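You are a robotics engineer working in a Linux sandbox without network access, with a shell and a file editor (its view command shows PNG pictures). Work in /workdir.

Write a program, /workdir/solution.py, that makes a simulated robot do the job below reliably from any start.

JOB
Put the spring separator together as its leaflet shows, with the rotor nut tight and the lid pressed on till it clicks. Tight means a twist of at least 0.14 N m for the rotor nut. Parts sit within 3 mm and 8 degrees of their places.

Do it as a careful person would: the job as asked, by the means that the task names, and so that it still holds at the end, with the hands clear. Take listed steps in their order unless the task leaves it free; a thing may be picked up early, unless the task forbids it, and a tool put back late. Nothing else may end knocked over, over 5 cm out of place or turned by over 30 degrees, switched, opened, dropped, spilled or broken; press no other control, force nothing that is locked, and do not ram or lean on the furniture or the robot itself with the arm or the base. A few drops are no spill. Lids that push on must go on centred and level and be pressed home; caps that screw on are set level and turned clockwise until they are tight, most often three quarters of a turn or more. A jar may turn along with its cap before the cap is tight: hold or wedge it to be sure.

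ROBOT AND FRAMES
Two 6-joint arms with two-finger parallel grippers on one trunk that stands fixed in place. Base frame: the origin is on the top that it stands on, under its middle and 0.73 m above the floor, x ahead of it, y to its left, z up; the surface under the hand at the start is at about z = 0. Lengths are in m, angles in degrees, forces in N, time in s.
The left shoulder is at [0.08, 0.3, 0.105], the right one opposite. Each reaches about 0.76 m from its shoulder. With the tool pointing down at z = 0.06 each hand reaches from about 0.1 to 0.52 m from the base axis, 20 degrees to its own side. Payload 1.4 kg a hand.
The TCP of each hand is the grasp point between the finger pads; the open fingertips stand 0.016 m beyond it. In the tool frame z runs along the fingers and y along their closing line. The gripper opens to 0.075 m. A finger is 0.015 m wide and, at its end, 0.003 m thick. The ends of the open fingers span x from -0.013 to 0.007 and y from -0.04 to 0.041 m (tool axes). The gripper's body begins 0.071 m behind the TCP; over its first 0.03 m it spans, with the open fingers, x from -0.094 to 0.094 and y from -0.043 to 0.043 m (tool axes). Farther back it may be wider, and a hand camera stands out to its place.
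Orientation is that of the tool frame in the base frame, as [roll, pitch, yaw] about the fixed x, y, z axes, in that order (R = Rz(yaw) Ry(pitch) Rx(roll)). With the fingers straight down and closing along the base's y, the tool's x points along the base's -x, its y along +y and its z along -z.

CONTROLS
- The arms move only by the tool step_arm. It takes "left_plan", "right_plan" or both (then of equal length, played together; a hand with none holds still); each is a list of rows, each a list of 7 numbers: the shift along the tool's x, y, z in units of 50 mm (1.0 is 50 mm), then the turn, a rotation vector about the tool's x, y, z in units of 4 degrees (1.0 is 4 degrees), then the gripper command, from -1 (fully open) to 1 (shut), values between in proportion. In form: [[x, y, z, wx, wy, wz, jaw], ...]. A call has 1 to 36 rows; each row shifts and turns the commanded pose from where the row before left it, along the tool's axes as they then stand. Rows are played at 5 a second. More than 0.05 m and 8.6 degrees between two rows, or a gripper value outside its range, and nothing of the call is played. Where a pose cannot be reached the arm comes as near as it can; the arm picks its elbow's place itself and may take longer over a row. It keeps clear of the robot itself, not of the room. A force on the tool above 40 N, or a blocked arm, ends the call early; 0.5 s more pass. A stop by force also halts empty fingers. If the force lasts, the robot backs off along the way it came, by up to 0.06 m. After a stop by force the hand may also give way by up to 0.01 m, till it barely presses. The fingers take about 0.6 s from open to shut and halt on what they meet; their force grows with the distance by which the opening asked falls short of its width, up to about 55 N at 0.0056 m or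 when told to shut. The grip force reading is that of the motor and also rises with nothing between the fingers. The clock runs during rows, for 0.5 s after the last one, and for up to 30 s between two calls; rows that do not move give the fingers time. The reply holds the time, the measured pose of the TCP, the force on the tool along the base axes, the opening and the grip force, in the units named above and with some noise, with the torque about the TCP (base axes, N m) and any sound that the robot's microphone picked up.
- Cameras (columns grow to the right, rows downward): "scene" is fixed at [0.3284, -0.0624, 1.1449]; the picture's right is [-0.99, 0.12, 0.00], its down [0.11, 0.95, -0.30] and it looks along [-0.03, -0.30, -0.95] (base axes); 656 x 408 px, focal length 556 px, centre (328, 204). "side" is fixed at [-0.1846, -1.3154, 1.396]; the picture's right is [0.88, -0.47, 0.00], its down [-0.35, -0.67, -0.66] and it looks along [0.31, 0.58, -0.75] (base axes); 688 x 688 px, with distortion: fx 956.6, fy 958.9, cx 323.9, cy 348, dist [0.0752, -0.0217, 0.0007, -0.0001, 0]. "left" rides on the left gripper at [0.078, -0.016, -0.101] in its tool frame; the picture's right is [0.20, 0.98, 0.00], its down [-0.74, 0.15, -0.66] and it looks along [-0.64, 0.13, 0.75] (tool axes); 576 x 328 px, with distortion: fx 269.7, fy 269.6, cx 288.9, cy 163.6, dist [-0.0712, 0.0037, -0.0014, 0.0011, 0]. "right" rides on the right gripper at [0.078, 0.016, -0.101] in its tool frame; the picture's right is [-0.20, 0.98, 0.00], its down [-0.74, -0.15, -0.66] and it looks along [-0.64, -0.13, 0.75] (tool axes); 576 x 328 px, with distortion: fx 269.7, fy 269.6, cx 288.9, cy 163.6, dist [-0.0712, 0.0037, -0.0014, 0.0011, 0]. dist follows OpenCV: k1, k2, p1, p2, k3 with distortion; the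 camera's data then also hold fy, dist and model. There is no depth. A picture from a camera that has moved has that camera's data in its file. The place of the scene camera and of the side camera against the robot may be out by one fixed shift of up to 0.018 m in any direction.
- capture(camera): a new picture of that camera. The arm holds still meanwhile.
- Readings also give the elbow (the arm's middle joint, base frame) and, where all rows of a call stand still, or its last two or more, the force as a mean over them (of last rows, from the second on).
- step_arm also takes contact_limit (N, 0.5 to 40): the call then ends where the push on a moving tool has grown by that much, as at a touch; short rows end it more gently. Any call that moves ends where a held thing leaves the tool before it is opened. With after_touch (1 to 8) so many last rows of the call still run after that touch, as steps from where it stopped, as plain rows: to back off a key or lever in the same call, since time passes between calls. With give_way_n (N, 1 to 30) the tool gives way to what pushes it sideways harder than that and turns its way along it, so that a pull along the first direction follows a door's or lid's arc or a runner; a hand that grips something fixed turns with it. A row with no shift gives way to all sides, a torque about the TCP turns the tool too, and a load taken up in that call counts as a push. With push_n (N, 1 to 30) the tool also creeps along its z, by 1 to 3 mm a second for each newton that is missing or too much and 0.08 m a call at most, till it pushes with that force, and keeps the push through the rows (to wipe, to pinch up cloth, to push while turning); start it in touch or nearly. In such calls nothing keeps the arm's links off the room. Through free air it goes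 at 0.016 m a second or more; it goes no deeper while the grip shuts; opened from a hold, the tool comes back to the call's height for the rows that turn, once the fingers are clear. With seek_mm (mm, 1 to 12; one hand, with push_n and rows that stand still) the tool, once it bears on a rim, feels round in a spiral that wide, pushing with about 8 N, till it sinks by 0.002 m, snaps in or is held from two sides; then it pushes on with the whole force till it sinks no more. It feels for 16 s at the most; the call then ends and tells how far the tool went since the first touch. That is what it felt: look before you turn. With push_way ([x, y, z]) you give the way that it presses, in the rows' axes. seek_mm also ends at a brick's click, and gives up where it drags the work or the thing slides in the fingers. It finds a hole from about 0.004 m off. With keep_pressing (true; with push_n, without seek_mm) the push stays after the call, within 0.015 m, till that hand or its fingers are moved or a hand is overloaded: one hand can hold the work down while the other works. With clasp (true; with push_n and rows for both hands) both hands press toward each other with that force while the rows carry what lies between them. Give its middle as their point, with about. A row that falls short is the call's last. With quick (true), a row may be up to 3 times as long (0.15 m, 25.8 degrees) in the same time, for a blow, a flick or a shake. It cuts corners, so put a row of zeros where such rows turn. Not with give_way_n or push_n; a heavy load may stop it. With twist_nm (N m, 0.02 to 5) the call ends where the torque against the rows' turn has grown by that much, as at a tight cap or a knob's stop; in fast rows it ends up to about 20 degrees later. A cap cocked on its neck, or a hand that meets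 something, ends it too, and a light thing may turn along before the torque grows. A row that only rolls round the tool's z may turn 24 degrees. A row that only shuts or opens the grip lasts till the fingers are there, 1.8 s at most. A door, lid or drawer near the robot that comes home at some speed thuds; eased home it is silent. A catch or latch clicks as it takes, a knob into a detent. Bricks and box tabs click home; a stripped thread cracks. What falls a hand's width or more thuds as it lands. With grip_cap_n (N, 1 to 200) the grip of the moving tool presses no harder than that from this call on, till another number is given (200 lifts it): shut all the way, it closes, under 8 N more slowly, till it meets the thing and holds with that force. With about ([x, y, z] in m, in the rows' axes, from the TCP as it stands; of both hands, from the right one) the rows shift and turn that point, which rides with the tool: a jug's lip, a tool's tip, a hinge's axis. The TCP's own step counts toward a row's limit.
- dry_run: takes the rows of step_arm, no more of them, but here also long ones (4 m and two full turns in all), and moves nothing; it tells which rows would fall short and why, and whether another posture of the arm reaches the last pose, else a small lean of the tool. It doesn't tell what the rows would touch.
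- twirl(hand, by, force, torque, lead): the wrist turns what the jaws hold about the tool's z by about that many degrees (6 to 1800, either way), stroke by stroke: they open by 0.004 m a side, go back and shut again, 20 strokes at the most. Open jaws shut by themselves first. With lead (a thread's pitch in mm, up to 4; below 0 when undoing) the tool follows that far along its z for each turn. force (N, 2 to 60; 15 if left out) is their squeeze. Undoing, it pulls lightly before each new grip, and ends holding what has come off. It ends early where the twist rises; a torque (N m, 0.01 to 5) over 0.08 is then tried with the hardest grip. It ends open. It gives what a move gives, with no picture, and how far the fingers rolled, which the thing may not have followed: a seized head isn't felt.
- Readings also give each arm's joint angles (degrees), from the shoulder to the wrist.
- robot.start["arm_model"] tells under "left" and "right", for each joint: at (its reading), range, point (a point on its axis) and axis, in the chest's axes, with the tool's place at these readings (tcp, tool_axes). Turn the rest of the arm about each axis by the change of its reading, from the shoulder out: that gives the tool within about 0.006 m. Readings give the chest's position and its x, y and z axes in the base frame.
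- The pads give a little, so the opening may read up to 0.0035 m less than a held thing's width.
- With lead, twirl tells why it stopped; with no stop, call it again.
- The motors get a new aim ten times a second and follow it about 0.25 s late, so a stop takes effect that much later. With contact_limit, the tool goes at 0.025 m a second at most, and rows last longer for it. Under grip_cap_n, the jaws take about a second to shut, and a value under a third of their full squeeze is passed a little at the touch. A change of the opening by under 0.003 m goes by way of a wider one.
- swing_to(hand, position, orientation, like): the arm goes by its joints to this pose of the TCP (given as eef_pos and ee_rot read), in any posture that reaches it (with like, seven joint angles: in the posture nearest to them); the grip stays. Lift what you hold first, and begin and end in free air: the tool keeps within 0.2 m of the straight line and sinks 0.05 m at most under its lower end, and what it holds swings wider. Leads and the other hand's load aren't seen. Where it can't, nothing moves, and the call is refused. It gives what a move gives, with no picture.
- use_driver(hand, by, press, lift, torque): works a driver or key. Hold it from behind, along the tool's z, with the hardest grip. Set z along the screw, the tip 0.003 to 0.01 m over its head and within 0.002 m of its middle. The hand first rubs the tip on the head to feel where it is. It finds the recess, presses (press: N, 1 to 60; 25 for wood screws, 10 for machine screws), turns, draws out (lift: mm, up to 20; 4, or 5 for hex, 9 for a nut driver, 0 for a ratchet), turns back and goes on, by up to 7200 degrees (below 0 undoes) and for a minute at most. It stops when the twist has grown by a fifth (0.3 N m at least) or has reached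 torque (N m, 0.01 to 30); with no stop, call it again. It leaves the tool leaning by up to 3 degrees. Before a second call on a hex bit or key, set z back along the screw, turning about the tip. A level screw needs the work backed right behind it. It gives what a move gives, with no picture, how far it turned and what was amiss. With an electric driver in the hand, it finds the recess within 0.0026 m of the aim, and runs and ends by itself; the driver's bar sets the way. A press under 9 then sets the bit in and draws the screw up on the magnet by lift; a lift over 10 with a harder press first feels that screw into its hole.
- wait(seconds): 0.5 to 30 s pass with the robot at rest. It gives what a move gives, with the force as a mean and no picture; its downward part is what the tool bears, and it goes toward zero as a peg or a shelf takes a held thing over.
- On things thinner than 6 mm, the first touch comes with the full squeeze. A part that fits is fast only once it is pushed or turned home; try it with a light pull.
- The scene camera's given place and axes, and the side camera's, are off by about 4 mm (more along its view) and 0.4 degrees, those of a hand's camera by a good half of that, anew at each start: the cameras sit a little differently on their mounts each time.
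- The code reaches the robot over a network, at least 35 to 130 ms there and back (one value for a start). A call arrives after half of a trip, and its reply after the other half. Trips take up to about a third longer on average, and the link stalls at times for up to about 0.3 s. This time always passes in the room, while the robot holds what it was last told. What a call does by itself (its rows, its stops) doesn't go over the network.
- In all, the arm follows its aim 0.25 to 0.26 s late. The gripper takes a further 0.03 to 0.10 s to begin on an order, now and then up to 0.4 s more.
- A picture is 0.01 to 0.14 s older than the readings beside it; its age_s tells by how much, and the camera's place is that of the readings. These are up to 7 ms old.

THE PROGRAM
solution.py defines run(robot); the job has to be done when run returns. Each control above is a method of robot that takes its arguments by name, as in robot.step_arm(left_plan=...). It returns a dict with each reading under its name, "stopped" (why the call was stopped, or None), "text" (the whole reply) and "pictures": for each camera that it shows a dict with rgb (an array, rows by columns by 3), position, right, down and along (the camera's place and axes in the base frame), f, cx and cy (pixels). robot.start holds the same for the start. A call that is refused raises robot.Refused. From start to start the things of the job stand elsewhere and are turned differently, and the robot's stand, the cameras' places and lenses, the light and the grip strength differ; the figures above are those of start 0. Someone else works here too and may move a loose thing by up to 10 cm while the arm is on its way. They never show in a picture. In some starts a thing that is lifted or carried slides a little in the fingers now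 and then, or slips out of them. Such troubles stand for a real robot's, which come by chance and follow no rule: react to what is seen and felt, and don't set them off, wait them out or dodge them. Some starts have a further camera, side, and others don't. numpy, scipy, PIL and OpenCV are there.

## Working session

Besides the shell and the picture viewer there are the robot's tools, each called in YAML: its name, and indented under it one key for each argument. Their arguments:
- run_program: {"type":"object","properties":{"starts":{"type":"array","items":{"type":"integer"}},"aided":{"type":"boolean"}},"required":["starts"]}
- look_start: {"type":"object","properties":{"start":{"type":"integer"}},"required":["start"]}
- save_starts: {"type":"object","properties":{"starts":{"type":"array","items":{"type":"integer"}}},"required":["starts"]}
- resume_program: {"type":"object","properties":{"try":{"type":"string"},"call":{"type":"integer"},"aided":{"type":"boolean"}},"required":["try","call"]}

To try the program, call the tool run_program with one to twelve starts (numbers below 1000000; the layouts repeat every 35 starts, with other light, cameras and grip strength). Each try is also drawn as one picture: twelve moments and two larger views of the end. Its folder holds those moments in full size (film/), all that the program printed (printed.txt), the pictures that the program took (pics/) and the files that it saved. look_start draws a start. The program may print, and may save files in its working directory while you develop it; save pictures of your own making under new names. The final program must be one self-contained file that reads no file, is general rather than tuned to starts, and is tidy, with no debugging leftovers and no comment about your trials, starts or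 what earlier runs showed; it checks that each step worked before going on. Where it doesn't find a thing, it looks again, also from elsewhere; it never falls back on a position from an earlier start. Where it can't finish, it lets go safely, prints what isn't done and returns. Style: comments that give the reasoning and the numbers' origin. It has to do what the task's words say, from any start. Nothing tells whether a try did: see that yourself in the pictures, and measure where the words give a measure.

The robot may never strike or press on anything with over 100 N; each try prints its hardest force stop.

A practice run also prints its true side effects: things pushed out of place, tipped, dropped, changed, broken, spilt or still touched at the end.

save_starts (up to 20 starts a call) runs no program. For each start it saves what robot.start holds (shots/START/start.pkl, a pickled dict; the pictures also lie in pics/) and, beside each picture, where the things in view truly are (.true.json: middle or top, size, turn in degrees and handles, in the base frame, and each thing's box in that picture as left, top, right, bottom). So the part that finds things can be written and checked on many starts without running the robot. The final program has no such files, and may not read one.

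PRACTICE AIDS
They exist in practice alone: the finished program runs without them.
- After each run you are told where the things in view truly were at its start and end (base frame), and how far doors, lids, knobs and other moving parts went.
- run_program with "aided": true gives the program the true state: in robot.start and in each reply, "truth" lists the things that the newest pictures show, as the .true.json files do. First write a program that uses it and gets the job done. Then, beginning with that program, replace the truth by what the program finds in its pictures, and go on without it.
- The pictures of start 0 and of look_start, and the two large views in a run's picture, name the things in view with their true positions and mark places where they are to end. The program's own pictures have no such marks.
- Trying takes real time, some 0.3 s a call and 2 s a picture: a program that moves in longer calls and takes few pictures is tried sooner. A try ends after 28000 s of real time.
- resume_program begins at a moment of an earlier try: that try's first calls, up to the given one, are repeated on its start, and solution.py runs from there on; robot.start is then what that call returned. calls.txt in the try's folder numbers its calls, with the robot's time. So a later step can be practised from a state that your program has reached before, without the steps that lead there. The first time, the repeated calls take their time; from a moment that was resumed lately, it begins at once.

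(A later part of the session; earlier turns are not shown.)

run_program:
  starts: [500,503,506,509,512,515,518,521,524,527,530,533]

```text
start 500: the program ran to its end; ended at 703 s after 444 calls; force stops 0; side effects: none; picture: runs/045_start500/film.png
truly, at the start (base frame, m): catch cup middle [0.198, 0.006, 0.028], turned -39.0 degrees; orange rotor middle [0.209, 0.187, 0.013], turned -139.0 degrees; separator drum middle [0.391, 0.111, 0.031], turned 54.0 degrees; chute gate middle [0.39, -0.009, 0.006], turned 53.0 degrees; feed hopper middle [0.322, -0.279, 0.023], turned -68.0 degrees; rotor nut middle [0.212, 0.091, 0.007], turned -71.0 degrees; drum lid middle [0.198, -0.232, 0.014], turned -113.0 degrees; thumb nut middle [0.333, 0.333, 0.007], turned 90.0 degrees; press bridge middle [0.413, 0.368, 0.006], turned -86.0 degrees; thumb nut middle [0.323, 0.403, 0.007], turned 90.0 degrees; palm knob middle [0.233, 0.378, 0.015], turned 90.0 degrees; spring separator leaflet middle [0.58, -0.08, 0.133], turned -89.0 degrees; hand press leaflet middle [0.582, 0.538, 0.133], turned -90.0 degrees; gate rest middle [0.188, -0.102, 0.007], turned 0.0 degrees; brass die middle [0.193, 0.523, 0.008], turned -84.0 degrees; return spring middle [0.308, 0.688, 0.025], turned 90.0 degrees
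truly, at the end (base frame, m): catch cup middle [0.299, -0.13, 0.034], turned 96.0 degrees; orange rotor middle [0.298, -0.032, 0.086], turned 179.0 degrees; separator drum middle [0.298, -0.063, 0.101], turned -91.0 degrees; chute gate middle [0.297, -0.099, 0.118], turned 89.0 degrees; feed hopper middle [0.298, -0.031, 0.16], turned -99.0 degrees; rotor nut middle [0.298, -0.032, 0.106], turned 32.0 degrees; drum lid middle [0.298, -0.031, 0.139], turned -159.0 degrees; brass die middle [0.193, 0.523, 0.008], turned -84.0 degrees; return spring middle [0.308, 0.688, 0.025], turned 90.0 degrees; palm knob middle [0.233, 0.378, 0.015], turned 90.0 degrees; return spring middle [0.293, 0.758, 0.025], turned 160.0 degrees; thumb nut middle [0.323, 0.403, 0.007], turned 90.0 degrees; thumb nut middle [0.333, 0.333, 0.007], turned 90.0 degrees; press bridge middle [0.413, 0.368, 0.006], turned -86.0 degrees
Setback: the rotor nut is not where it was
The separator is put together.

start 503: the program ran to its end; ended at 590 s after 385 calls; force stops 0; side effects: none; picture: runs/045_start503/film.png
truly, at the start (base frame, m): catch cup middle [0.281, 0.015, 0.028], turned 50.0 degrees; orange rotor middle [0.453, -0.103, 0.013], turned 8.0 degrees; separator drum middle [0.419, 0.012, 0.031], turned -176.0 degrees; chute gate middle [0.395, -0.334, 0.006], turned 18.0 degrees; feed hopper middle [0.13, -0.092, 0.023], turned 79.0 degrees; rotor nut middle [0.261, 0.106, 0.007], turned -23.0 degrees; drum lid middle [0.292, -0.302, 0.014], turned -112.0 degrees; thumb nut middle [0.383, 0.283, 0.007], turned 90.0 degrees; thumb nut middle [0.373, 0.353, 0.007], turned 90.0 degrees; press bridge middle [0.463, 0.318, 0.006], turned -86.0 degrees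; palm knob middle [0.283, 0.328, 0.015], turned 90.0 degrees; gate rest middle [0.238, -0.152, 0.007], turned 0.0 degrees; brass die middle [0.243, 0.473, 0.008], turned -84.0 degrees; spring separator leaflet middle [0.633, -0.135, 0.133], turned -90.0 degrees; hand press leaflet middle [0.632, 0.488, 0.133], turned -90.0 degrees; return spring middle [0.358, 0.638, 0.025], turned 90.0 degrees
truly, at the end (base frame, m): catch cup middle [0.349, -0.18, 0.034], turned 20.0 degrees; orange rotor middle [0.348, -0.082, 0.086], turned 90.0 degrees; separator drum middle [0.349, -0.113, 0.101], turned -89.0 degrees; chute gate middle [0.35, -0.148, 0.118], turned 91.0 degrees; feed hopper middle [0.348, -0.081, 0.16], turned 95.0 degrees; rotor nut middle [0.348, -0.082, 0.106], turned 95.0 degrees; drum lid middle [0.348, -0.081, 0.139], turned -7.0 degrees; brass die middle [0.243, 0.473, 0.008], turned -84.0 degrees; return spring middle [0.358, 0.638, 0.025], turned 90.0 degrees; palm knob middle [0.283, 0.328, 0.015], turned 90.0 degrees; thumb nut middle [0.373, 0.353, 0.007], turned 90.0 degrees; press ram middle [0.448, 0.673, 0.045], turned -95.0 degrees; thumb nut middle [0.383, 0.283, 0.007], turned 90.0 degrees
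The separator is put together.

start 506: the program ran to its end; ended at 621 s after 408 calls; force stops 0; side effects: none; picture: runs/045_start506/film.png
truly, at the start (base frame, m): catch cup middle [0.453, -0.039, 0.028], turned -7.0 degrees; orange rotor middle [0.149, 0.157, 0.013], turned -134.0 degrees; separator drum middle [0.4, 0.206, 0.031], turned -178.0 degrees; chute gate middle [0.427, -0.214, 0.006], turned -60.0 degrees; feed hopper middle [0.446, -0.13, 0.023], turned 42.0 degrees; rotor nut middle [0.218, 0.024, 0.007], turned 90.0 degrees; drum lid middle [0.329, -0.225, 0.014], turned -50.0 degrees; thumb nut middle [0.383, 0.333, 0.007], turned 90.0 degrees; press bridge middle [0.463, 0.368, 0.006], turned -86.0 degrees; thumb nut middle [0.373, 0.403, 0.007], turned 90.0 degrees; palm knob middle [0.283, 0.378, 0.015], turned 90.0 degrees; gate rest middle [0.238, -0.102, 0.007], turned 0.0 degrees; brass die middle [0.243, 0.523, 0.008], turned -84.0 degrees; hand press leaflet middle [0.632, 0.538, 0.133], turned -90.0 degrees; spring separator leaflet middle [0.632, -0.021, 0.133], turned -89.0 degrees; return spring middle [0.358, 0.688, 0.025], turned 90.0 degrees
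truly, at the end (base frame, m): catch cup middle [0.348, -0.129, 0.034], turned 8.0 degrees; orange rotor middle [0.348, -0.032, 0.086], turned -90.0 degrees; separator drum middle [0.348, -0.063, 0.101], turned -90.0 degrees; chute gate middle [0.348, -0.099, 0.118], turned 90.0 degrees; feed hopper middle [0.348, -0.031, 0.16], turned -2.0 degrees; rotor nut middle [0.348, -0.032, 0.106], turned -104.0 degrees; drum lid middle [0.348, -0.031, 0.139], turned 24.0 degrees; brass die middle [0.243, 0.523, 0.008], turned -84.0 degrees; palm knob middle [0.283, 0.378, 0.015], turned 90.0 degrees; return spring middle [0.358, 0.688, 0.025], turned 90.0 degrees; thumb nut middle [0.373, 0.403, 0.007], turned 90.0 degrees; thumb nut middle [0.383, 0.333, 0.007], turned 90.0 degrees; press ram middle [0.448, 0.723, 0.045], turned -95.0 degrees; press bridge middle [0.463, 0.368, 0.006], turned -86.0 degrees
The separator is put together.

start 509: the program ran to its end; ended at 631 s after 381 calls; force stops 0; side effects: none; picture: runs/045_start509/film.png
truly, at the start (base frame, m): catch cup middle [0.259, -0.352, 0.028], turned -73.0 degrees; orange rotor middle [0.451, 0.054, 0.013], turned 5.0 degrees; separator drum middle [0.414, -0.057, 0.031], turned -175.0 degrees; chute gate middle [0.281, -0.098, 0.008], turned 0.0 degrees; feed hopper middle [0.439, -0.302, 0.023], turned 36.0 degrees; rotor nut middle [0.156, -0.322, 0.007], turned -47.0 degrees; drum lid middle [0.189, -0.057, 0.014], turned -40.0 degrees; thumb nut middle [0.373, 0.303, 0.007], turned 90.0 degrees; thumb nut middle [0.383, 0.233, 0.007], turned 90.0 degrees; press bridge middle [0.463, 0.268, 0.006], turned -86.0 degrees; palm knob middle [0.283, 0.278, 0.015],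 turned 90.0 degrees; gate rest middle [0.238, -0.202, 0.007], turned 0.0 degrees; brass die middle [0.243, 0.423, 0.008], turned -84.0 degrees; hand press leaflet middle [0.632, 0.438, 0.133], turned -90.0 degrees; spring separator leaflet middle [0.617, -0.101, 0.133], turned -86.0 degrees; return spring middle [0.358, 0.588, 0.025], turned 90.0 degrees
truly, at the end (base frame, m): catch cup middle [0.349, -0.23, 0.034], turned -148.0 degrees; orange rotor middle [0.348, -0.132, 0.086], turned 0.0 degrees; separator drum middle [0.348, -0.164, 0.101], turned -90.0 degrees; chute gate middle [0.348, -0.201, 0.118], turned 89.0 degrees; feed hopper middle [0.349, -0.132, 0.16], turned 7.0 degrees; rotor nut middle [0.348, -0.132, 0.106], turned 110.0 degrees; drum lid middle [0.348, -0.132, 0.139], turned -10.0 degrees; brass die middle [0.243, 0.423, 0.008], turned -84.0 degrees; palm knob middle [0.283, 0.278, 0.015], turned 90.0 degrees; thumb nut middle [0.373, 0.303, 0.007], turned 90.0 degrees; gate rest middle [0.238, -0.202, 0.007], turned 0.0 degrees
The separator is put together.

start 512: the program ran to its end; ended at 550 s after 362 calls; force stops 0; side effects: none; picture: runs/045_start512/film.png
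truly, at the start (base frame, m): catch cup middle [0.376, -0.136, 0.028], turned -85.0 degrees; orange rotor middle [0.256, 0.125, 0.013], turned -91.0 degrees; separator drum middle [0.394, -0.015, 0.031], turned 92.0 degrees; chute gate middle [0.381, -0.317, 0.006], turned 108.0 degrees; feed hopper middle [0.193, -0.361, 0.023], turned -144.0 degrees; rotor nut middle [0.176, -0.145, 0.007], turned 87.0 degrees; drum lid middle [0.046, -0.117, 0.014], turned -179.0 degrees; press bridge middle [0.413, 0.268, 0.006], turned -86.0 degrees; thumb nut middle [0.323, 0.303, 0.007], turned 90.0 degrees; thumb nut middle [0.333, 0.233, 0.007], turned 90.0 degrees; palm knob middle [0.233, 0.278, 0.015], turned 90.0 degrees; spring separator leaflet middle [0.58, -0.169, 0.133], turned -91.0 degrees; hand press leaflet middle [0.582, 0.438, 0.133], turned -90.0 degrees; gate rest middle [0.188, -0.202, 0.007], turned 0.0 degrees; press ram middle [0.398, 0.623, 0.045], turned -95.0 degrees
truly, at the end (base frame, m): catch cup middle [0.298, -0.23, 0.034], turned -125.0 degrees; orange rotor middle [0.298, -0.132, 0.086], turned -90.0 degrees; separator drum middle [0.299, -0.163, 0.101], turned -89.0 degrees; chute gate middle [0.299, -0.198, 0.118], turned 89.0 degrees; feed hopper middle [0.298, -0.13, 0.16], turned -48.0 degrees; rotor nut middle [0.298, -0.132, 0.106], turned 145.0 degrees; drum lid middle [0.298, -0.131, 0.139], turned -149.0 degrees; press ram middle [0.398, 0.623, 0.045], turned -95.0 degrees; palm knob middle [0.233, 0.278, 0.015], turned 90.0 degrees; thumb nut middle [0.323, 0.303, 0.007], turned 90.0 degrees; thumb nut middle [0.333, 0.233, 0.007], turned 90.0 degrees; gate rest middle [0.188, -0.202, 0.007], turned 0.0 degrees; press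 bridge middle [0.413, 0.268, 0.006], turned -86.0 degrees
Setback: the rotor is not where it was
The separator is put together.

start 515: the program ran to its end; ended at 572 s after 366 calls; force stops 0; side effects: none; picture: runs/045_start515/film.png
truly, at the start (base frame, m): catch cup middle [0.304, 0.0, 0.028], turned 120.0 degrees; orange rotor middle [0.185, -0.131, 0.013], turned -112.0 degrees; separator drum middle [0.455, -0.054, 0.031], turned -86.0 degrees; chute gate middle [0.405, 0.075, 0.006], turned -149.0 degrees; feed hopper middle [0.429, -0.468, 0.023], turned 109.0 degrees; rotor nut middle [0.337, -0.114, 0.007], turned 22.0 degrees; drum lid middle [0.18, -0.384, 0.014], turned 41.0 degrees; thumb nut middle [0.373, 0.253, 0.007], turned 90.0 degrees; press bridge middle [0.463, 0.218, 0.006], turned -86.0 degrees; thumb nut middle [0.383, 0.183, 0.007], turned 90.0 degrees; palm knob middle [0.283, 0.228, 0.015], turned 90.0 degrees; brass die middle [0.243, 0.373, 0.008], turned -84.0 degrees; hand press leaflet middle [0.632, 0.388, 0.133], turned -90.0 degrees; return spring middle [0.358, 0.538, 0.025], turned 90.0 degrees; press ram middle [0.448, 0.573, 0.045], turned -95.0 degrees; gate rest middle [0.238, -0.252, 0.007], turned 0.0 degrees
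truly, at the end (base frame, m): catch cup middle [0.349, -0.28, 0.034], turned -107.0 degrees; orange rotor middle [0.348, -0.182, 0.086], turned -180.0 degrees; separator drum middle [0.347, -0.213, 0.101], turned -90.0 degrees; chute gate middle [0.348, -0.249, 0.118], turned 89.0 degrees; feed hopper middle [0.348, -0.181, 0.16], turned -132.0 degrees; rotor nut middle [0.348, -0.182, 0.106], turned 50.0 degrees; drum lid middle [0.348, -0.181, 0.139], turned 156.0 degrees; return spring middle [0.358, 0.538, 0.025], turned 90.0 degrees; brass die middle [0.243, 0.373, 0.008], turned -84.0 degrees; press ram middle [0.448, 0.573, 0.045], turned -95.0 degrees; gate rest middle [0.238, -0.252, 0.007], turned 0.0 degrees; palm knob middle [0.283, 0.228, 0.015], turned 90.0 degrees; thumb nut middle [0.373, 0.253, 0.007], turned 90.0 degrees
Setback: the rotor nut wants a second look
Setback: the lid slipped out
The separator is put together.

start 518: the program ran to its end; ended at 587 s after 392 calls; force stops 0; side effects: none; picture: runs/045_start518/film.png
truly, at the start (base frame, m): catch cup middle [0.381, -0.122, 0.028], turned -174.0 degrees; orange rotor middle [0.064, -0.131, 0.013], turned -16.0 degrees; separator drum middle [0.348, 0.086, 0.031], turned 4.0 degrees; chute gate middle [0.058, 0.099, 0.006], turned 174.0 degrees; feed hopper middle [0.375, -0.011, 0.023], turned 179.0 degrees; rotor nut middle [0.207, -0.186, 0.007], turned -133.0 degrees; drum lid middle [0.318, -0.214, 0.014], turned -177.0 degrees; thumb nut middle [0.333, 0.333, 0.007], turned 90.0 degrees; press bridge middle [0.413, 0.368, 0.006], turned -86.0 degrees; thumb nut middle [0.323, 0.403, 0.007], turned 90.0 degrees; palm knob middle [0.233,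 0.378, 0.015], turned 90.0 degrees; spring separator leaflet middle [0.571, -0.053, 0.133], turned -87.0 degrees; hand press leaflet middle [0.582, 0.538, 0.133], turned -90.0 degrees; gate rest middle [0.188, -0.102, 0.007], turned 0.0 degrees; brass die middle [0.193, 0.523, 0.008], turned -84.0 degrees; return spring middle [0.308, 0.688, 0.025], turned 90.0 degrees
truly, at the end (base frame, m): catch cup middle [0.298, -0.13, 0.034], turned 156.0 degrees; orange rotor middle [0.298, -0.032, 0.086], turned 1.0 degrees; separator drum middle [0.298, -0.063, 0.101], turned -90.0 degrees; chute gate middle [0.298, -0.098, 0.118], turned 90.0 degrees; feed hopper middle [0.298, -0.031, 0.16], turned -180.0 degrees; rotor nut middle [0.298, -0.032, 0.106], turned 33.0 degrees; drum lid middle [0.298, -0.031, 0.139], turned -133.0 degrees; brass die middle [0.193, 0.523, 0.008], turned -84.0 degrees; return spring middle [0.308, 0.688, 0.025], turned 90.0 degrees; palm knob middle [0.233, 0.378, 0.015], turned 90.0 degrees; thumb nut middle [0.323, 0.403, 0.007], turned 90.0 degrees; thumb nut middle [0.333, 0.333, 0.007], turned 90.0 degrees; press bridge middle [0.413, 0.368, 0.006], turned -86.0 degrees
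Setback: the chute gate is not in its seat
The separator is put together.

start 521: the program ran to its end; ended at 559 s after 389 calls; force stops 0; side effects: none; picture: runs/045_start521/film.png
truly, at the start (base frame, m): catch cup middle [0.393, -0.04, 0.028], turned -117.0 degrees; orange rotor middle [0.18, 0.139, 0.013], turned -140.0 degrees; separator drum middle [0.338, 0.214, 0.031], turned -175.0 degrees; chute gate middle [0.137, -0.114, 0.006], turned 96.0 degrees; feed hopper middle [0.409, -0.21, 0.023], turned -77.0 degrees; rotor nut middle [0.309, 0.101, 0.007], turned 157.0 degrees; drum lid middle [0.201, 0.002, 0.014], turned -48.0 degrees; thumb nut middle [0.333, 0.333, 0.007], turned 90.0 degrees; press bridge middle [0.413, 0.368, 0.006], turned -86.0 degrees; thumb nut middle [0.323, 0.403, 0.007], turned 90.0 degrees; palm knob middle [0.233, 0.378, 0.015], turned 90.0 degrees; hand press leaflet middle [0.582, 0.538, 0.133], turned -90.0 degrees; gate rest middle [0.188, -0.102, 0.007], turned 0.0 degrees; brass die middle [0.193, 0.523, 0.008], turned -84.0 degrees; spring separator leaflet middle [0.58, -0.019, 0.133], turned -91.0 degrees; return spring middle [0.308, 0.688, 0.025], turned 90.0 degrees
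truly, at the end (base frame, m): catch cup middle [0.298, -0.13, 0.034], turned -116.0 degrees; orange rotor middle [0.298, -0.032, 0.086], turned -180.0 degrees; separator drum middle [0.297, -0.064, 0.101], turned -91.0 degrees; chute gate middle [0.296, -0.1, 0.118], turned 89.0 degrees; feed hopper middle [0.298, -0.033, 0.16], turned -33.0 degrees; rotor nut middle [0.298, -0.032, 0.106], turned -134.0 degrees; drum lid middle [0.298, -0.032, 0.139], turned 56.0 degrees; brass die middle [0.193, 0.523, 0.008], turned -84.0 degrees; return spring middle [0.308, 0.688, 0.025], turned 90.0 degrees; palm knob middle [0.233, 0.378, 0.015], turned 90.0 degrees; return spring middle [0.293, 0.758, 0.025], turned 160.0 degrees; thumb nut middle [0.323, 0.403, 0.007], turned 90.0 degrees; press ram middle [0.398, 0.723, 0.045], turned -95.0 degrees; thumb nut middle [0.333, 0.333, 0.007], turned 90.0 degrees; press bridge middle [0.413, 0.368, 0.006], turned -86.0 degrees
The separator is put together.

start 524: the program ran to its end; ended at 1142 s after 573 calls; force stops 0; side effects: none; picture: runs/045_start524/film.png
truly, at the start (base frame, m): catch cup middle [0.377, -0.28, 0.028], turned -21.0 degrees; orange rotor middle [0.074, -0.155, 0.013], turned -9.0 degrees; separator drum middle [0.36, 0.1, 0.031], turned 105.0 degrees; chute gate middle [0.228, 0.082, 0.006], turned -24.0 degrees; feed hopper middle [0.362, -0.182, 0.023], turned -169.0 degrees; rotor nut middle [0.192, -0.043, 0.007], turned -20.0 degrees; drum lid middle [0.246, -0.24, 0.014], turned 129.0 degrees; thumb nut middle [0.333, 0.333, 0.007], turned 90.0 degrees; press bridge middle [0.413, 0.368, 0.006], turned -86.0 degrees; thumb nut middle [0.323, 0.403, 0.007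], turned 90.0 degrees; palm knob middle [0.233, 0.378, 0.015], turned 90.0 degrees; spring separator leaflet middle [0.579, -0.113, 0.133], turned -91.0 degrees; hand press leaflet middle [0.582, 0.538, 0.133], turned -90.0 degrees; gate rest middle [0.188, -0.102, 0.007], turned 0.0 degrees; brass die middle [0.193, 0.523, 0.008], turned -84.0 degrees; return spring middle [0.308, 0.688, 0.025], turned 90.0 degrees
truly, at the end (base frame, m): catch cup middle [0.298, -0.13, 0.034], turned -7.0 degrees; orange rotor middle [0.298, -0.032, 0.086], turned -89.0 degrees; separator drum middle [0.298, -0.063, 0.101], turned -90.0 degrees; chute gate middle [0.299, -0.099, 0.118], turned 90.0 degrees; feed hopper middle [0.298, -0.031, 0.16], turned -180.0 degrees; rotor nut middle [0.298, -0.032, 0.106], turned -28.0 degrees; drum lid middle [0.298, -0.031, 0.139], turned -172.0 degrees; return spring middle [0.308, 0.688, 0.025], turned 90.0 degrees; palm knob middle [0.233, 0.378, 0.015], turned 90.0 degrees; thumb nut middle [0.323, 0.403, 0.007], turned 90.0 degrees; press ram middle [0.398, 0.723, 0.045], turned -95.0 degrees; thumb nut middle [0.333, 0.333, 0.007], turned 90.0 degrees; press bridge middle [0.413, 0.368, 0.006], turned -86.0 degrees; hand press leaflet middle [0.582, 0.538, 0.133], turned -90.0 degrees
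Setback: the rotor nut slipped out
Setback: there is no way to grasp the rotor nut
Setback: there is no way to grasp the rotor nut
Setback: there is no way to grasp the rotor nut
Setback: there is no way to grasp the rotor nut
Setback: the rotor nut is nowhere to be seen
The separator is put together.

start 527: the program ran to its end; ended at 636 s after 415 calls; force stops 0; side effects: none; picture: runs/045_start527/film.png
truly, at the start (base frame, m): catch cup middle [0.431, -0.157, 0.028], turned -112.0 degrees; orange rotor middle [0.221, 0.039, 0.013], turned -125.0 degrees; separator drum middle [0.355, 0.103, 0.031], turned 101.0 degrees; chute gate middle [0.437, -0.27, 0.006], turned -15.0 degrees; feed hopper middle [0.115, -0.133, 0.023], turned 135.0 degrees; rotor nut middle [0.25, -0.267, 0.007], turned 15.0 degrees; drum lid middle [0.338, -0.307, 0.014], turned -65.0 degrees; thumb nut middle [0.383, 0.283, 0.007], turned 90.0 degrees; thumb nut middle [0.373, 0.353, 0.007], turned 90.0 degrees; press bridge middle [0.463, 0.318, 0.006], turned -86.0 degrees; palm knob middle [0.283, 0.328, 0.015], turned 90.0 degrees; gate rest middle [0.238, -0.152, 0.007], turned 0.0 degrees; brass die middle [0.243, 0.473, 0.008], turned -84.0 degrees; spring separator leaflet middle [0.632, -0.122, 0.133], turned -90.0 degrees; hand press leaflet middle [0.632, 0.488, 0.133], turned -90.0 degrees; return spring middle [0.358, 0.638, 0.025], turned 90.0 degrees
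truly, at the end (base frame, m): catch cup middle [0.348, -0.18, 0.034], turned -126.0 degrees; orange rotor middle [0.348, -0.082, 0.086], turned 180.0 degrees; separator drum middle [0.349, -0.113, 0.101], turned -89.0 degrees; chute gate middle [0.349, -0.148, 0.118], turned 91.0 degrees; feed hopper middle [0.349, -0.082, 0.16], turned 165.0 degrees; rotor nut middle [0.348, -0.082, 0.106], turned -176.0 degrees; drum lid middle [0.348, -0.081, 0.139], turned 25.0 degrees; brass die middle [0.243, 0.473, 0.008], turned -84.0 degrees; return spring middle [0.358, 0.638, 0.025], turned 90.0 degrees; return spring middle [0.343, 0.708, 0.025], turned 160.0 degrees; palm knob middle [0.283, 0.328, 0.015], turned 90.0 degrees; press ram middle [0.448, 0.673, 0.045], turned -95.0 degrees; thumb nut middle [0.373, 0.353, 0.007], turned 90.0 degrees; thumb nut middle [0.383, 0.283, 0.007], turned 90.0 degrees
The separator is put together.

start 530: the program ran to its end; ended at 697 s after 448 calls; force stops 0; side effects: none; picture: runs/045_start530/film.png
truly, at the start (base frame, m): catch cup middle [0.404, -0.128, 0.028], turned -89.0 degrees; orange rotor middle [0.26, 0.055, 0.013], turned 174.0 degrees; separator drum middle [0.412, 0.142, 0.031], turned -96.0 degrees; chute gate middle [0.439, -0.057, 0.006], turned -18.0 degrees; feed hopper middle [0.43, -0.276, 0.023], turned 162.0 degrees; rotor nut middle [0.375, 0.006, 0.007], turned -46.0 degrees; drum lid middle [0.312, -0.275, 0.014], turned 17.0 degrees; thumb nut middle [0.333, 0.333, 0.007], turned 90.0 degrees; press bridge middle [0.413, 0.368, 0.006], turned -86.0 degrees; thumb nut middle [0.323, 0.403, 0.007], turned 90.0 degrees; palm knob middle [0.233, 0.378, 0.015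], turned 90.0 degrees; spring separator leaflet middle [0.581, -0.078, 0.133], turned -91.0 degrees; hand press leaflet middle [0.582, 0.538, 0.133], turned -90.0 degrees; gate rest middle [0.188, -0.102, 0.007], turned 0.0 degrees; brass die middle [0.193, 0.523, 0.008], turned -84.0 degrees
truly, at the end (base frame, m): catch cup middle [0.297, -0.13, 0.034], turned -89.0 degrees; orange rotor middle [0.298, -0.032, 0.086], turned 173.0 degrees; separator drum middle [0.298, -0.063, 0.101], turned -90.0 degrees; chute gate middle [0.298, -0.099, 0.118], turned 90.0 degrees; feed hopper middle [0.298, -0.032, 0.16], turned 131.0 degrees; rotor nut middle [0.298, -0.032, 0.106], turned 57.0 degrees; drum lid middle [0.298, -0.031, 0.139], turned -28.0 degrees; brass die middle [0.193, 0.523, 0.008], turned -84.0 degrees; palm knob middle [0.233, 0.378, 0.015], turned 90.0 degrees; thumb nut middle [0.323, 0.403, 0.007], turned 90.0 degrees; thumb nut middle [0.333, 0.333, 0.007], turned 90.0 degrees; press bridge middle [0.413, 0.368, 0.006], turned -86.0 degrees
Setback: the rotor nut wants a second look
Setback: the rotor nut slipped out
Setback: the chute gate is not in its seat
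The separator is put together.

start 533: the program ran to its end; ended at 586 s after 415 calls; force stops 0; side effects: none; picture: runs/045_start533/film.png
truly, at the start (base frame, m): catch cup middle [0.375, -0.107, 0.028], turned 25.0 degrees; orange rotor middle [0.189, 0.127, 0.013], turned 70.0 degrees; separator drum middle [0.386, 0.116, 0.031], turned -117.0 degrees; chute gate middle [0.431, -0.227, 0.006], turned 89.0 degrees; feed hopper middle [0.074, -0.13, 0.023], turned 159.0 degrees; rotor nut middle [0.216, 0.031, 0.007], turned -33.0 degrees; drum lid middle [0.265, -0.262, 0.014], turned -90.0 degrees; thumb nut middle [0.333, 0.333, 0.007], turned 90.0 degrees; press bridge middle [0.413, 0.368, 0.006], turned -86.0 degrees; thumb nut middle [0.323, 0.403, 0.007], turned 90.0 degrees; palm knob middle [0.233, 0.378, 0.015], turned 90.0 degrees; spring separator leaflet middle [0.582, -0.072, 0.133], turned -90.0 degrees; hand press leaflet middle [0.582, 0.538, 0.133], turned -90.0 degrees; gate rest middle [0.188, -0.102, 0.007], turned 0.0 degrees; press ram middle [0.398, 0.723, 0.045], turned -95.0 degrees
truly, at the end (base frame, m): catch cup middle [0.298, -0.131, 0.034], turned 41.0 degrees; orange rotor middle [0.298, -0.032, 0.086], turned 90.0 degrees; separator drum middle [0.297, -0.063, 0.101], turned -92.0 degrees; chute gate middle [0.296, -0.099, 0.118], turned 89.0 degrees; feed hopper middle [0.298, -0.031, 0.16], turned 68.0 degrees; rotor nut middle [0.298, -0.032, 0.106], turned 59.0 degrees; drum lid middle [0.298, -0.031, 0.139], turned -33.0 degrees; palm knob middle [0.233, 0.378, 0.015], turned 90.0 degrees; thumb nut middle [0.323, 0.403, 0.007], turned 90.0 degrees; press ram middle [0.398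, 0.723, 0.045], turned -95.0 degrees; thumb nut middle [0.333, 0.333, 0.007], turned 90.0 degrees; press bridge middle [0.413, 0.368, 0.006], turned -86.0 degrees; hand press leaflet middle [0.582, 0.538, 0.133], turned -90.0 degrees
Setback: the rotor is not where it was
The separator is put together.
```

View /workdir/runs/045_start524/film.png

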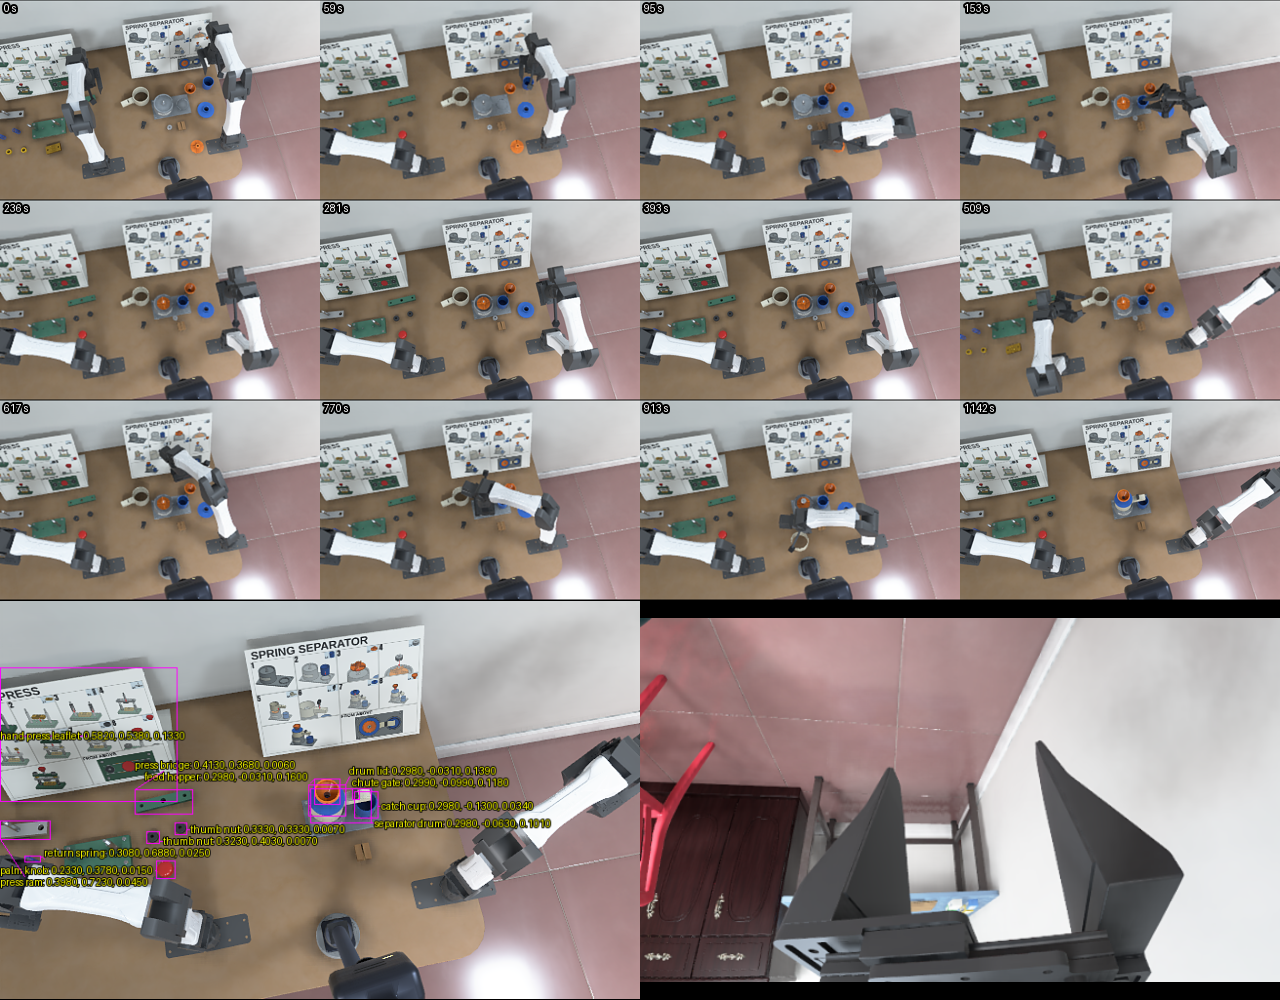

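View /workdir/runs/045_start530/film.png

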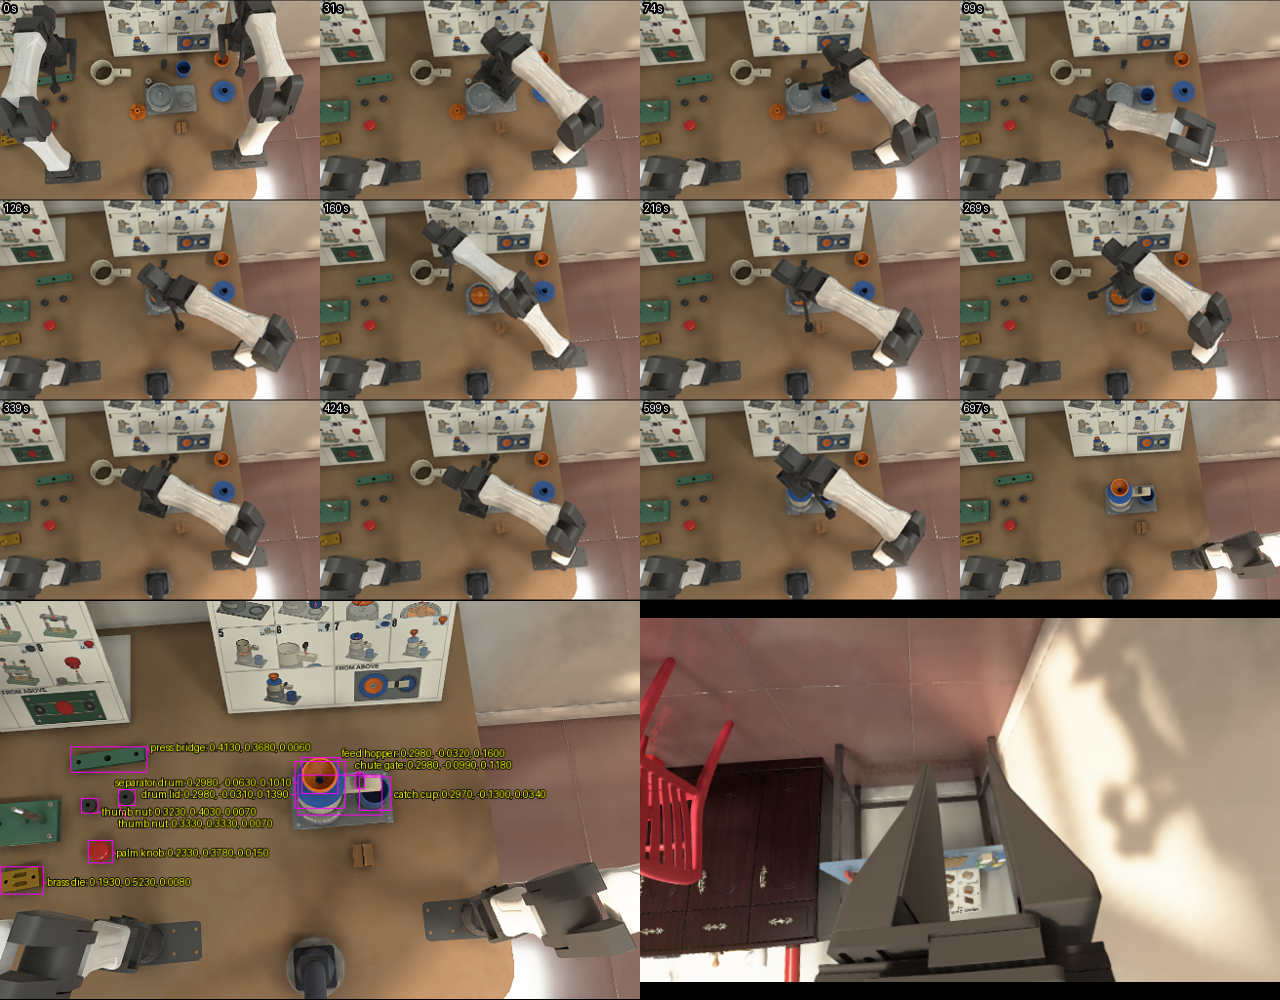

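```bash
cd /workdir; cp solution.py solution_final_045.py; cp -r src src_ctx14b; cmp solution.py runs/045_start500/solution.py && echo same; diff solution_ctx14a.py solution.py
```

```text
same
496c496,500
<         """Places on the table with much of the thing's colour, the best first."""
---
>         """Places on the table with the thing's colour: six with the most and, once it has gone astray, three more.
> 
>         A fallen nut mirrors the table and is outdone by the rims of the base and the leaflets,
>         so those three are the ones with the most bare table around them.
>         """
504c508
<         plan = np.zeros((len(xs), len(ys)), np.float32)
---
>         plan, bare = np.zeros((2, len(xs), len(ys)), np.float32)
505a510
>         bare.flat[clear] = self.hues[v, u, 1] - self.hues[v, u, 0] < 0.2  # half way from brown to grey
510c515,517
<         return spots[peaks[np.argsort(-plan.flat[peaks])]] * [1, 1, 0]
---
>         first, rest = np.split(peaks[np.argsort(-plan.flat[peaks])], [6])
>         alone = np.argsort(-cv2.GaussianBlur(bare, (0, 0), 2 * size).flat[rest])[:3 * bool(thing.let_downs)]
>         return list(spots[np.r_[first, rest[alone]]] * [1, 1, 0])
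966a974
>         self.hunches = []    # the merits and places of fits that were too poor to believe
1280c1288
<             seeds = list(view.blobs(thing, others)[:6]) if near is None else [near * [1, 1, 0]]
---
>             seeds = view.blobs(thing, others) if near is None else [near * [1, 1, 0]]
1298,1299c1306,1307
<                     if thing in self.parts and self.base.spot and middle[0, 1] > self.base.pose[1, 3] + 340:
<                         doubts += 2  # the other kit's parts lie there, and some look alike from afar
---
>                     if thing in self.parts and thing is not self.drum and self.by_other_kit(middle):
>                         doubts += 2  # some of its parts look like the small ones of this kit
1305a1314,1315
>                     else:
>                         thing.hunches.append((merit, middle[0]))
1310a1321,1324
>     def by_other_kit(self, points):
>         """Whether any of the points is as far to the left of the base as the other kit's parts lie."""
>         return self.base.spot and points[:, 1].max() > self.base.pose[1, 3] + 340
> 
1314,1315c1328,1329
<         return thing in self.leaflets or place[2, 2] < 0.99 and any(
<             other.distance(points).min() < 4 for other in self.things if other is not thing)
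---
>         return thing in self.leaflets or place[2, 2] < 0.99 and (self.by_other_kit(points) or any(
>             other.distance(points).min() < 4 for other in self.things if other is not thing))
1322,1323c1336,1338
<         if thing in self.leaflets:
<             return any(other.spot and length(other.middle - middle) < 400 for other in self.leaflets)
---
>         if thing in self.leaflets:  # one stands behind the base, the other to the left of it
>             return self.base.spot and middle[1] < self.base.pose[1, 3] - 250 or any(
>                 other.spot and length(other.middle - middle) < 400 for other in self.leaflets)
1494a1510,1514
>     def any_vantages(self, arm, target, distances=(220, 260)):
>         """Those at these distances, or else nearer, farther, more leaning and more cramped ones."""
>         postures = self.vantages(arm, target, distances)
>         return postures if len(postures) else self.vantages(arm, target, (190, 240, 320), 12, 40)
> 
1556c1576
<             for _ in stops[:30]:
---
>             while untried and (len(stops) - len(untried) < 30 or best[0] == np.inf):  # the rest only at need
1581,1583c1601,1604
<         upright = toppled and not errand and list(self.free_places(part, part.rests[:1]))
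<         if upright:  # to get there, it must first lie on its side and point a handy way
<             righted = Station(self, main, part, then, upright[0], leave=True)
---
>         # To be stood upright, a toppled part may first have to lie on its side and point a handy way.
>         uprights = list(self.free_places(part, part.rests[:1])) if toppled else []
>         for upright in uprights[:12:3]:
>             righted = Station(self, main, part, then, upright, leave=True)
1928,1930c1949
<         postures = self.planner.vantages(arm, point, distances)
<         if not len(postures):
<             postures = self.planner.vantages(arm, point, (190, 240, 320), 12, 40)
---
>         postures = self.planner.any_vantages(arm, point, distances)
1958,1959c1977,1978
<         """Look for a thing from above, with the arm aside one way and another; then at its seat; then all over."""
<         world, thing.sought = self.world, True
---
>         """Look for a thing from above, with the arm aside one way and another; then at its seat; then from near."""
>         world, thing.sought, thing.hunches = self.world, True, []
1967,1968c1986
<         points = [np.array([x, y, 20.0]) for x in (200, 380) for y in range(-550, 200, 150)]
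<         for point in thing.let_downs[-1:] + points:
---
>         for point, hunch in self.leads(thing):
1969a1988
>             distances = (220, 260) if hunch else (280, 340)
1971,1974c1990,1993
<             if len(self.planner.vantages(arm, point * [1, 1, 0], (280, 340))):
<                 self.inspect(arm, point * [1, 1, 0], (280, 340))
<             if thing.spot:
<                 return
---
>             if len(self.planner.vantages(arm, point, distances)):
>                 view = self.inspect(arm, point, distances)
>                 if thing.spot or hunch and world.search(view, thing, point):
>                     return
1977a1997,2009
>     @staticmethod
>     def leads(thing):
>         """Where to look, and whether on a hunch: at fair likenesses, at its last place, all over, and at poor ones."""
>         grid = [np.array([x, y, 0]) for x in (200, 380) for y in range(-550, 201, 150)]
>         for least, points in ((0.4, thing.let_downs[-1:] + grid), (0.3, [])):
>             for _ in range(3):
>                 merit, best = best_of(thing.hunches + [(0, None)])
>                 if merit > least:
>                     yield best, True
>                     thing.hunches = [hunch for hunch in thing.hunches if length(hunch[1] - best) > 30]
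>             for point in points:
>                 yield point * [1, 1, 0], False
> 
2223,2224c2255,2256
<         elif arm not in part.spot.seen_by:
<             self.examine(arm, part)
---
>         elif arm not in part.spot.seen_by and len(self.planner.any_vantages(arm, part.middle)):
>             self.examine(arm, part)  # right at the arm's foot there is no view but the one from just short of the part
```

```bash
cd /workdir && cmp solution.py solution_final_045.py && echo same_as_final && for f in runs/045_*/solution.py; do cmp solution.py $f && echo "same as $f"; done; wc -l solution.py; python3 -m py_compile solution.py && echo compiles; grep -nE "open\(|imread|np\.load|pickle|truth|imwrite" solution.py | head; ls -d runs/045_*
```

```text
same_as_final
same as runs/045_start500/solution.py
same as runs/045_start503/solution.py
same as runs/045_start506/solution.py
same as runs/045_start509/solution.py
same as runs/045_start512/solution.py
same as runs/045_start515/solution.py
same as runs/045_start518/solution.py
same as runs/045_start521/solution.py
same as runs/045_start524/solution.py
same as runs/045_start527/solution.py
same as runs/045_start530/solution.py
same as runs/045_start533/solution.py
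2326 solution.py
compiles
874:                self.open()
909:    def open(self):
2070:            arm.open()
2134:        arm.open()
2212:                arm.open()
2217:            arm.open()
2243:                arm.open()
runs/045_start500
runs/045_start503
runs/045_start506
runs/045_start509
runs/045_start512
runs/045_start515
runs/045_start518
runs/045_start521
runs/045_start524
runs/045_start527
runs/045_start530
runs/045_start533
```

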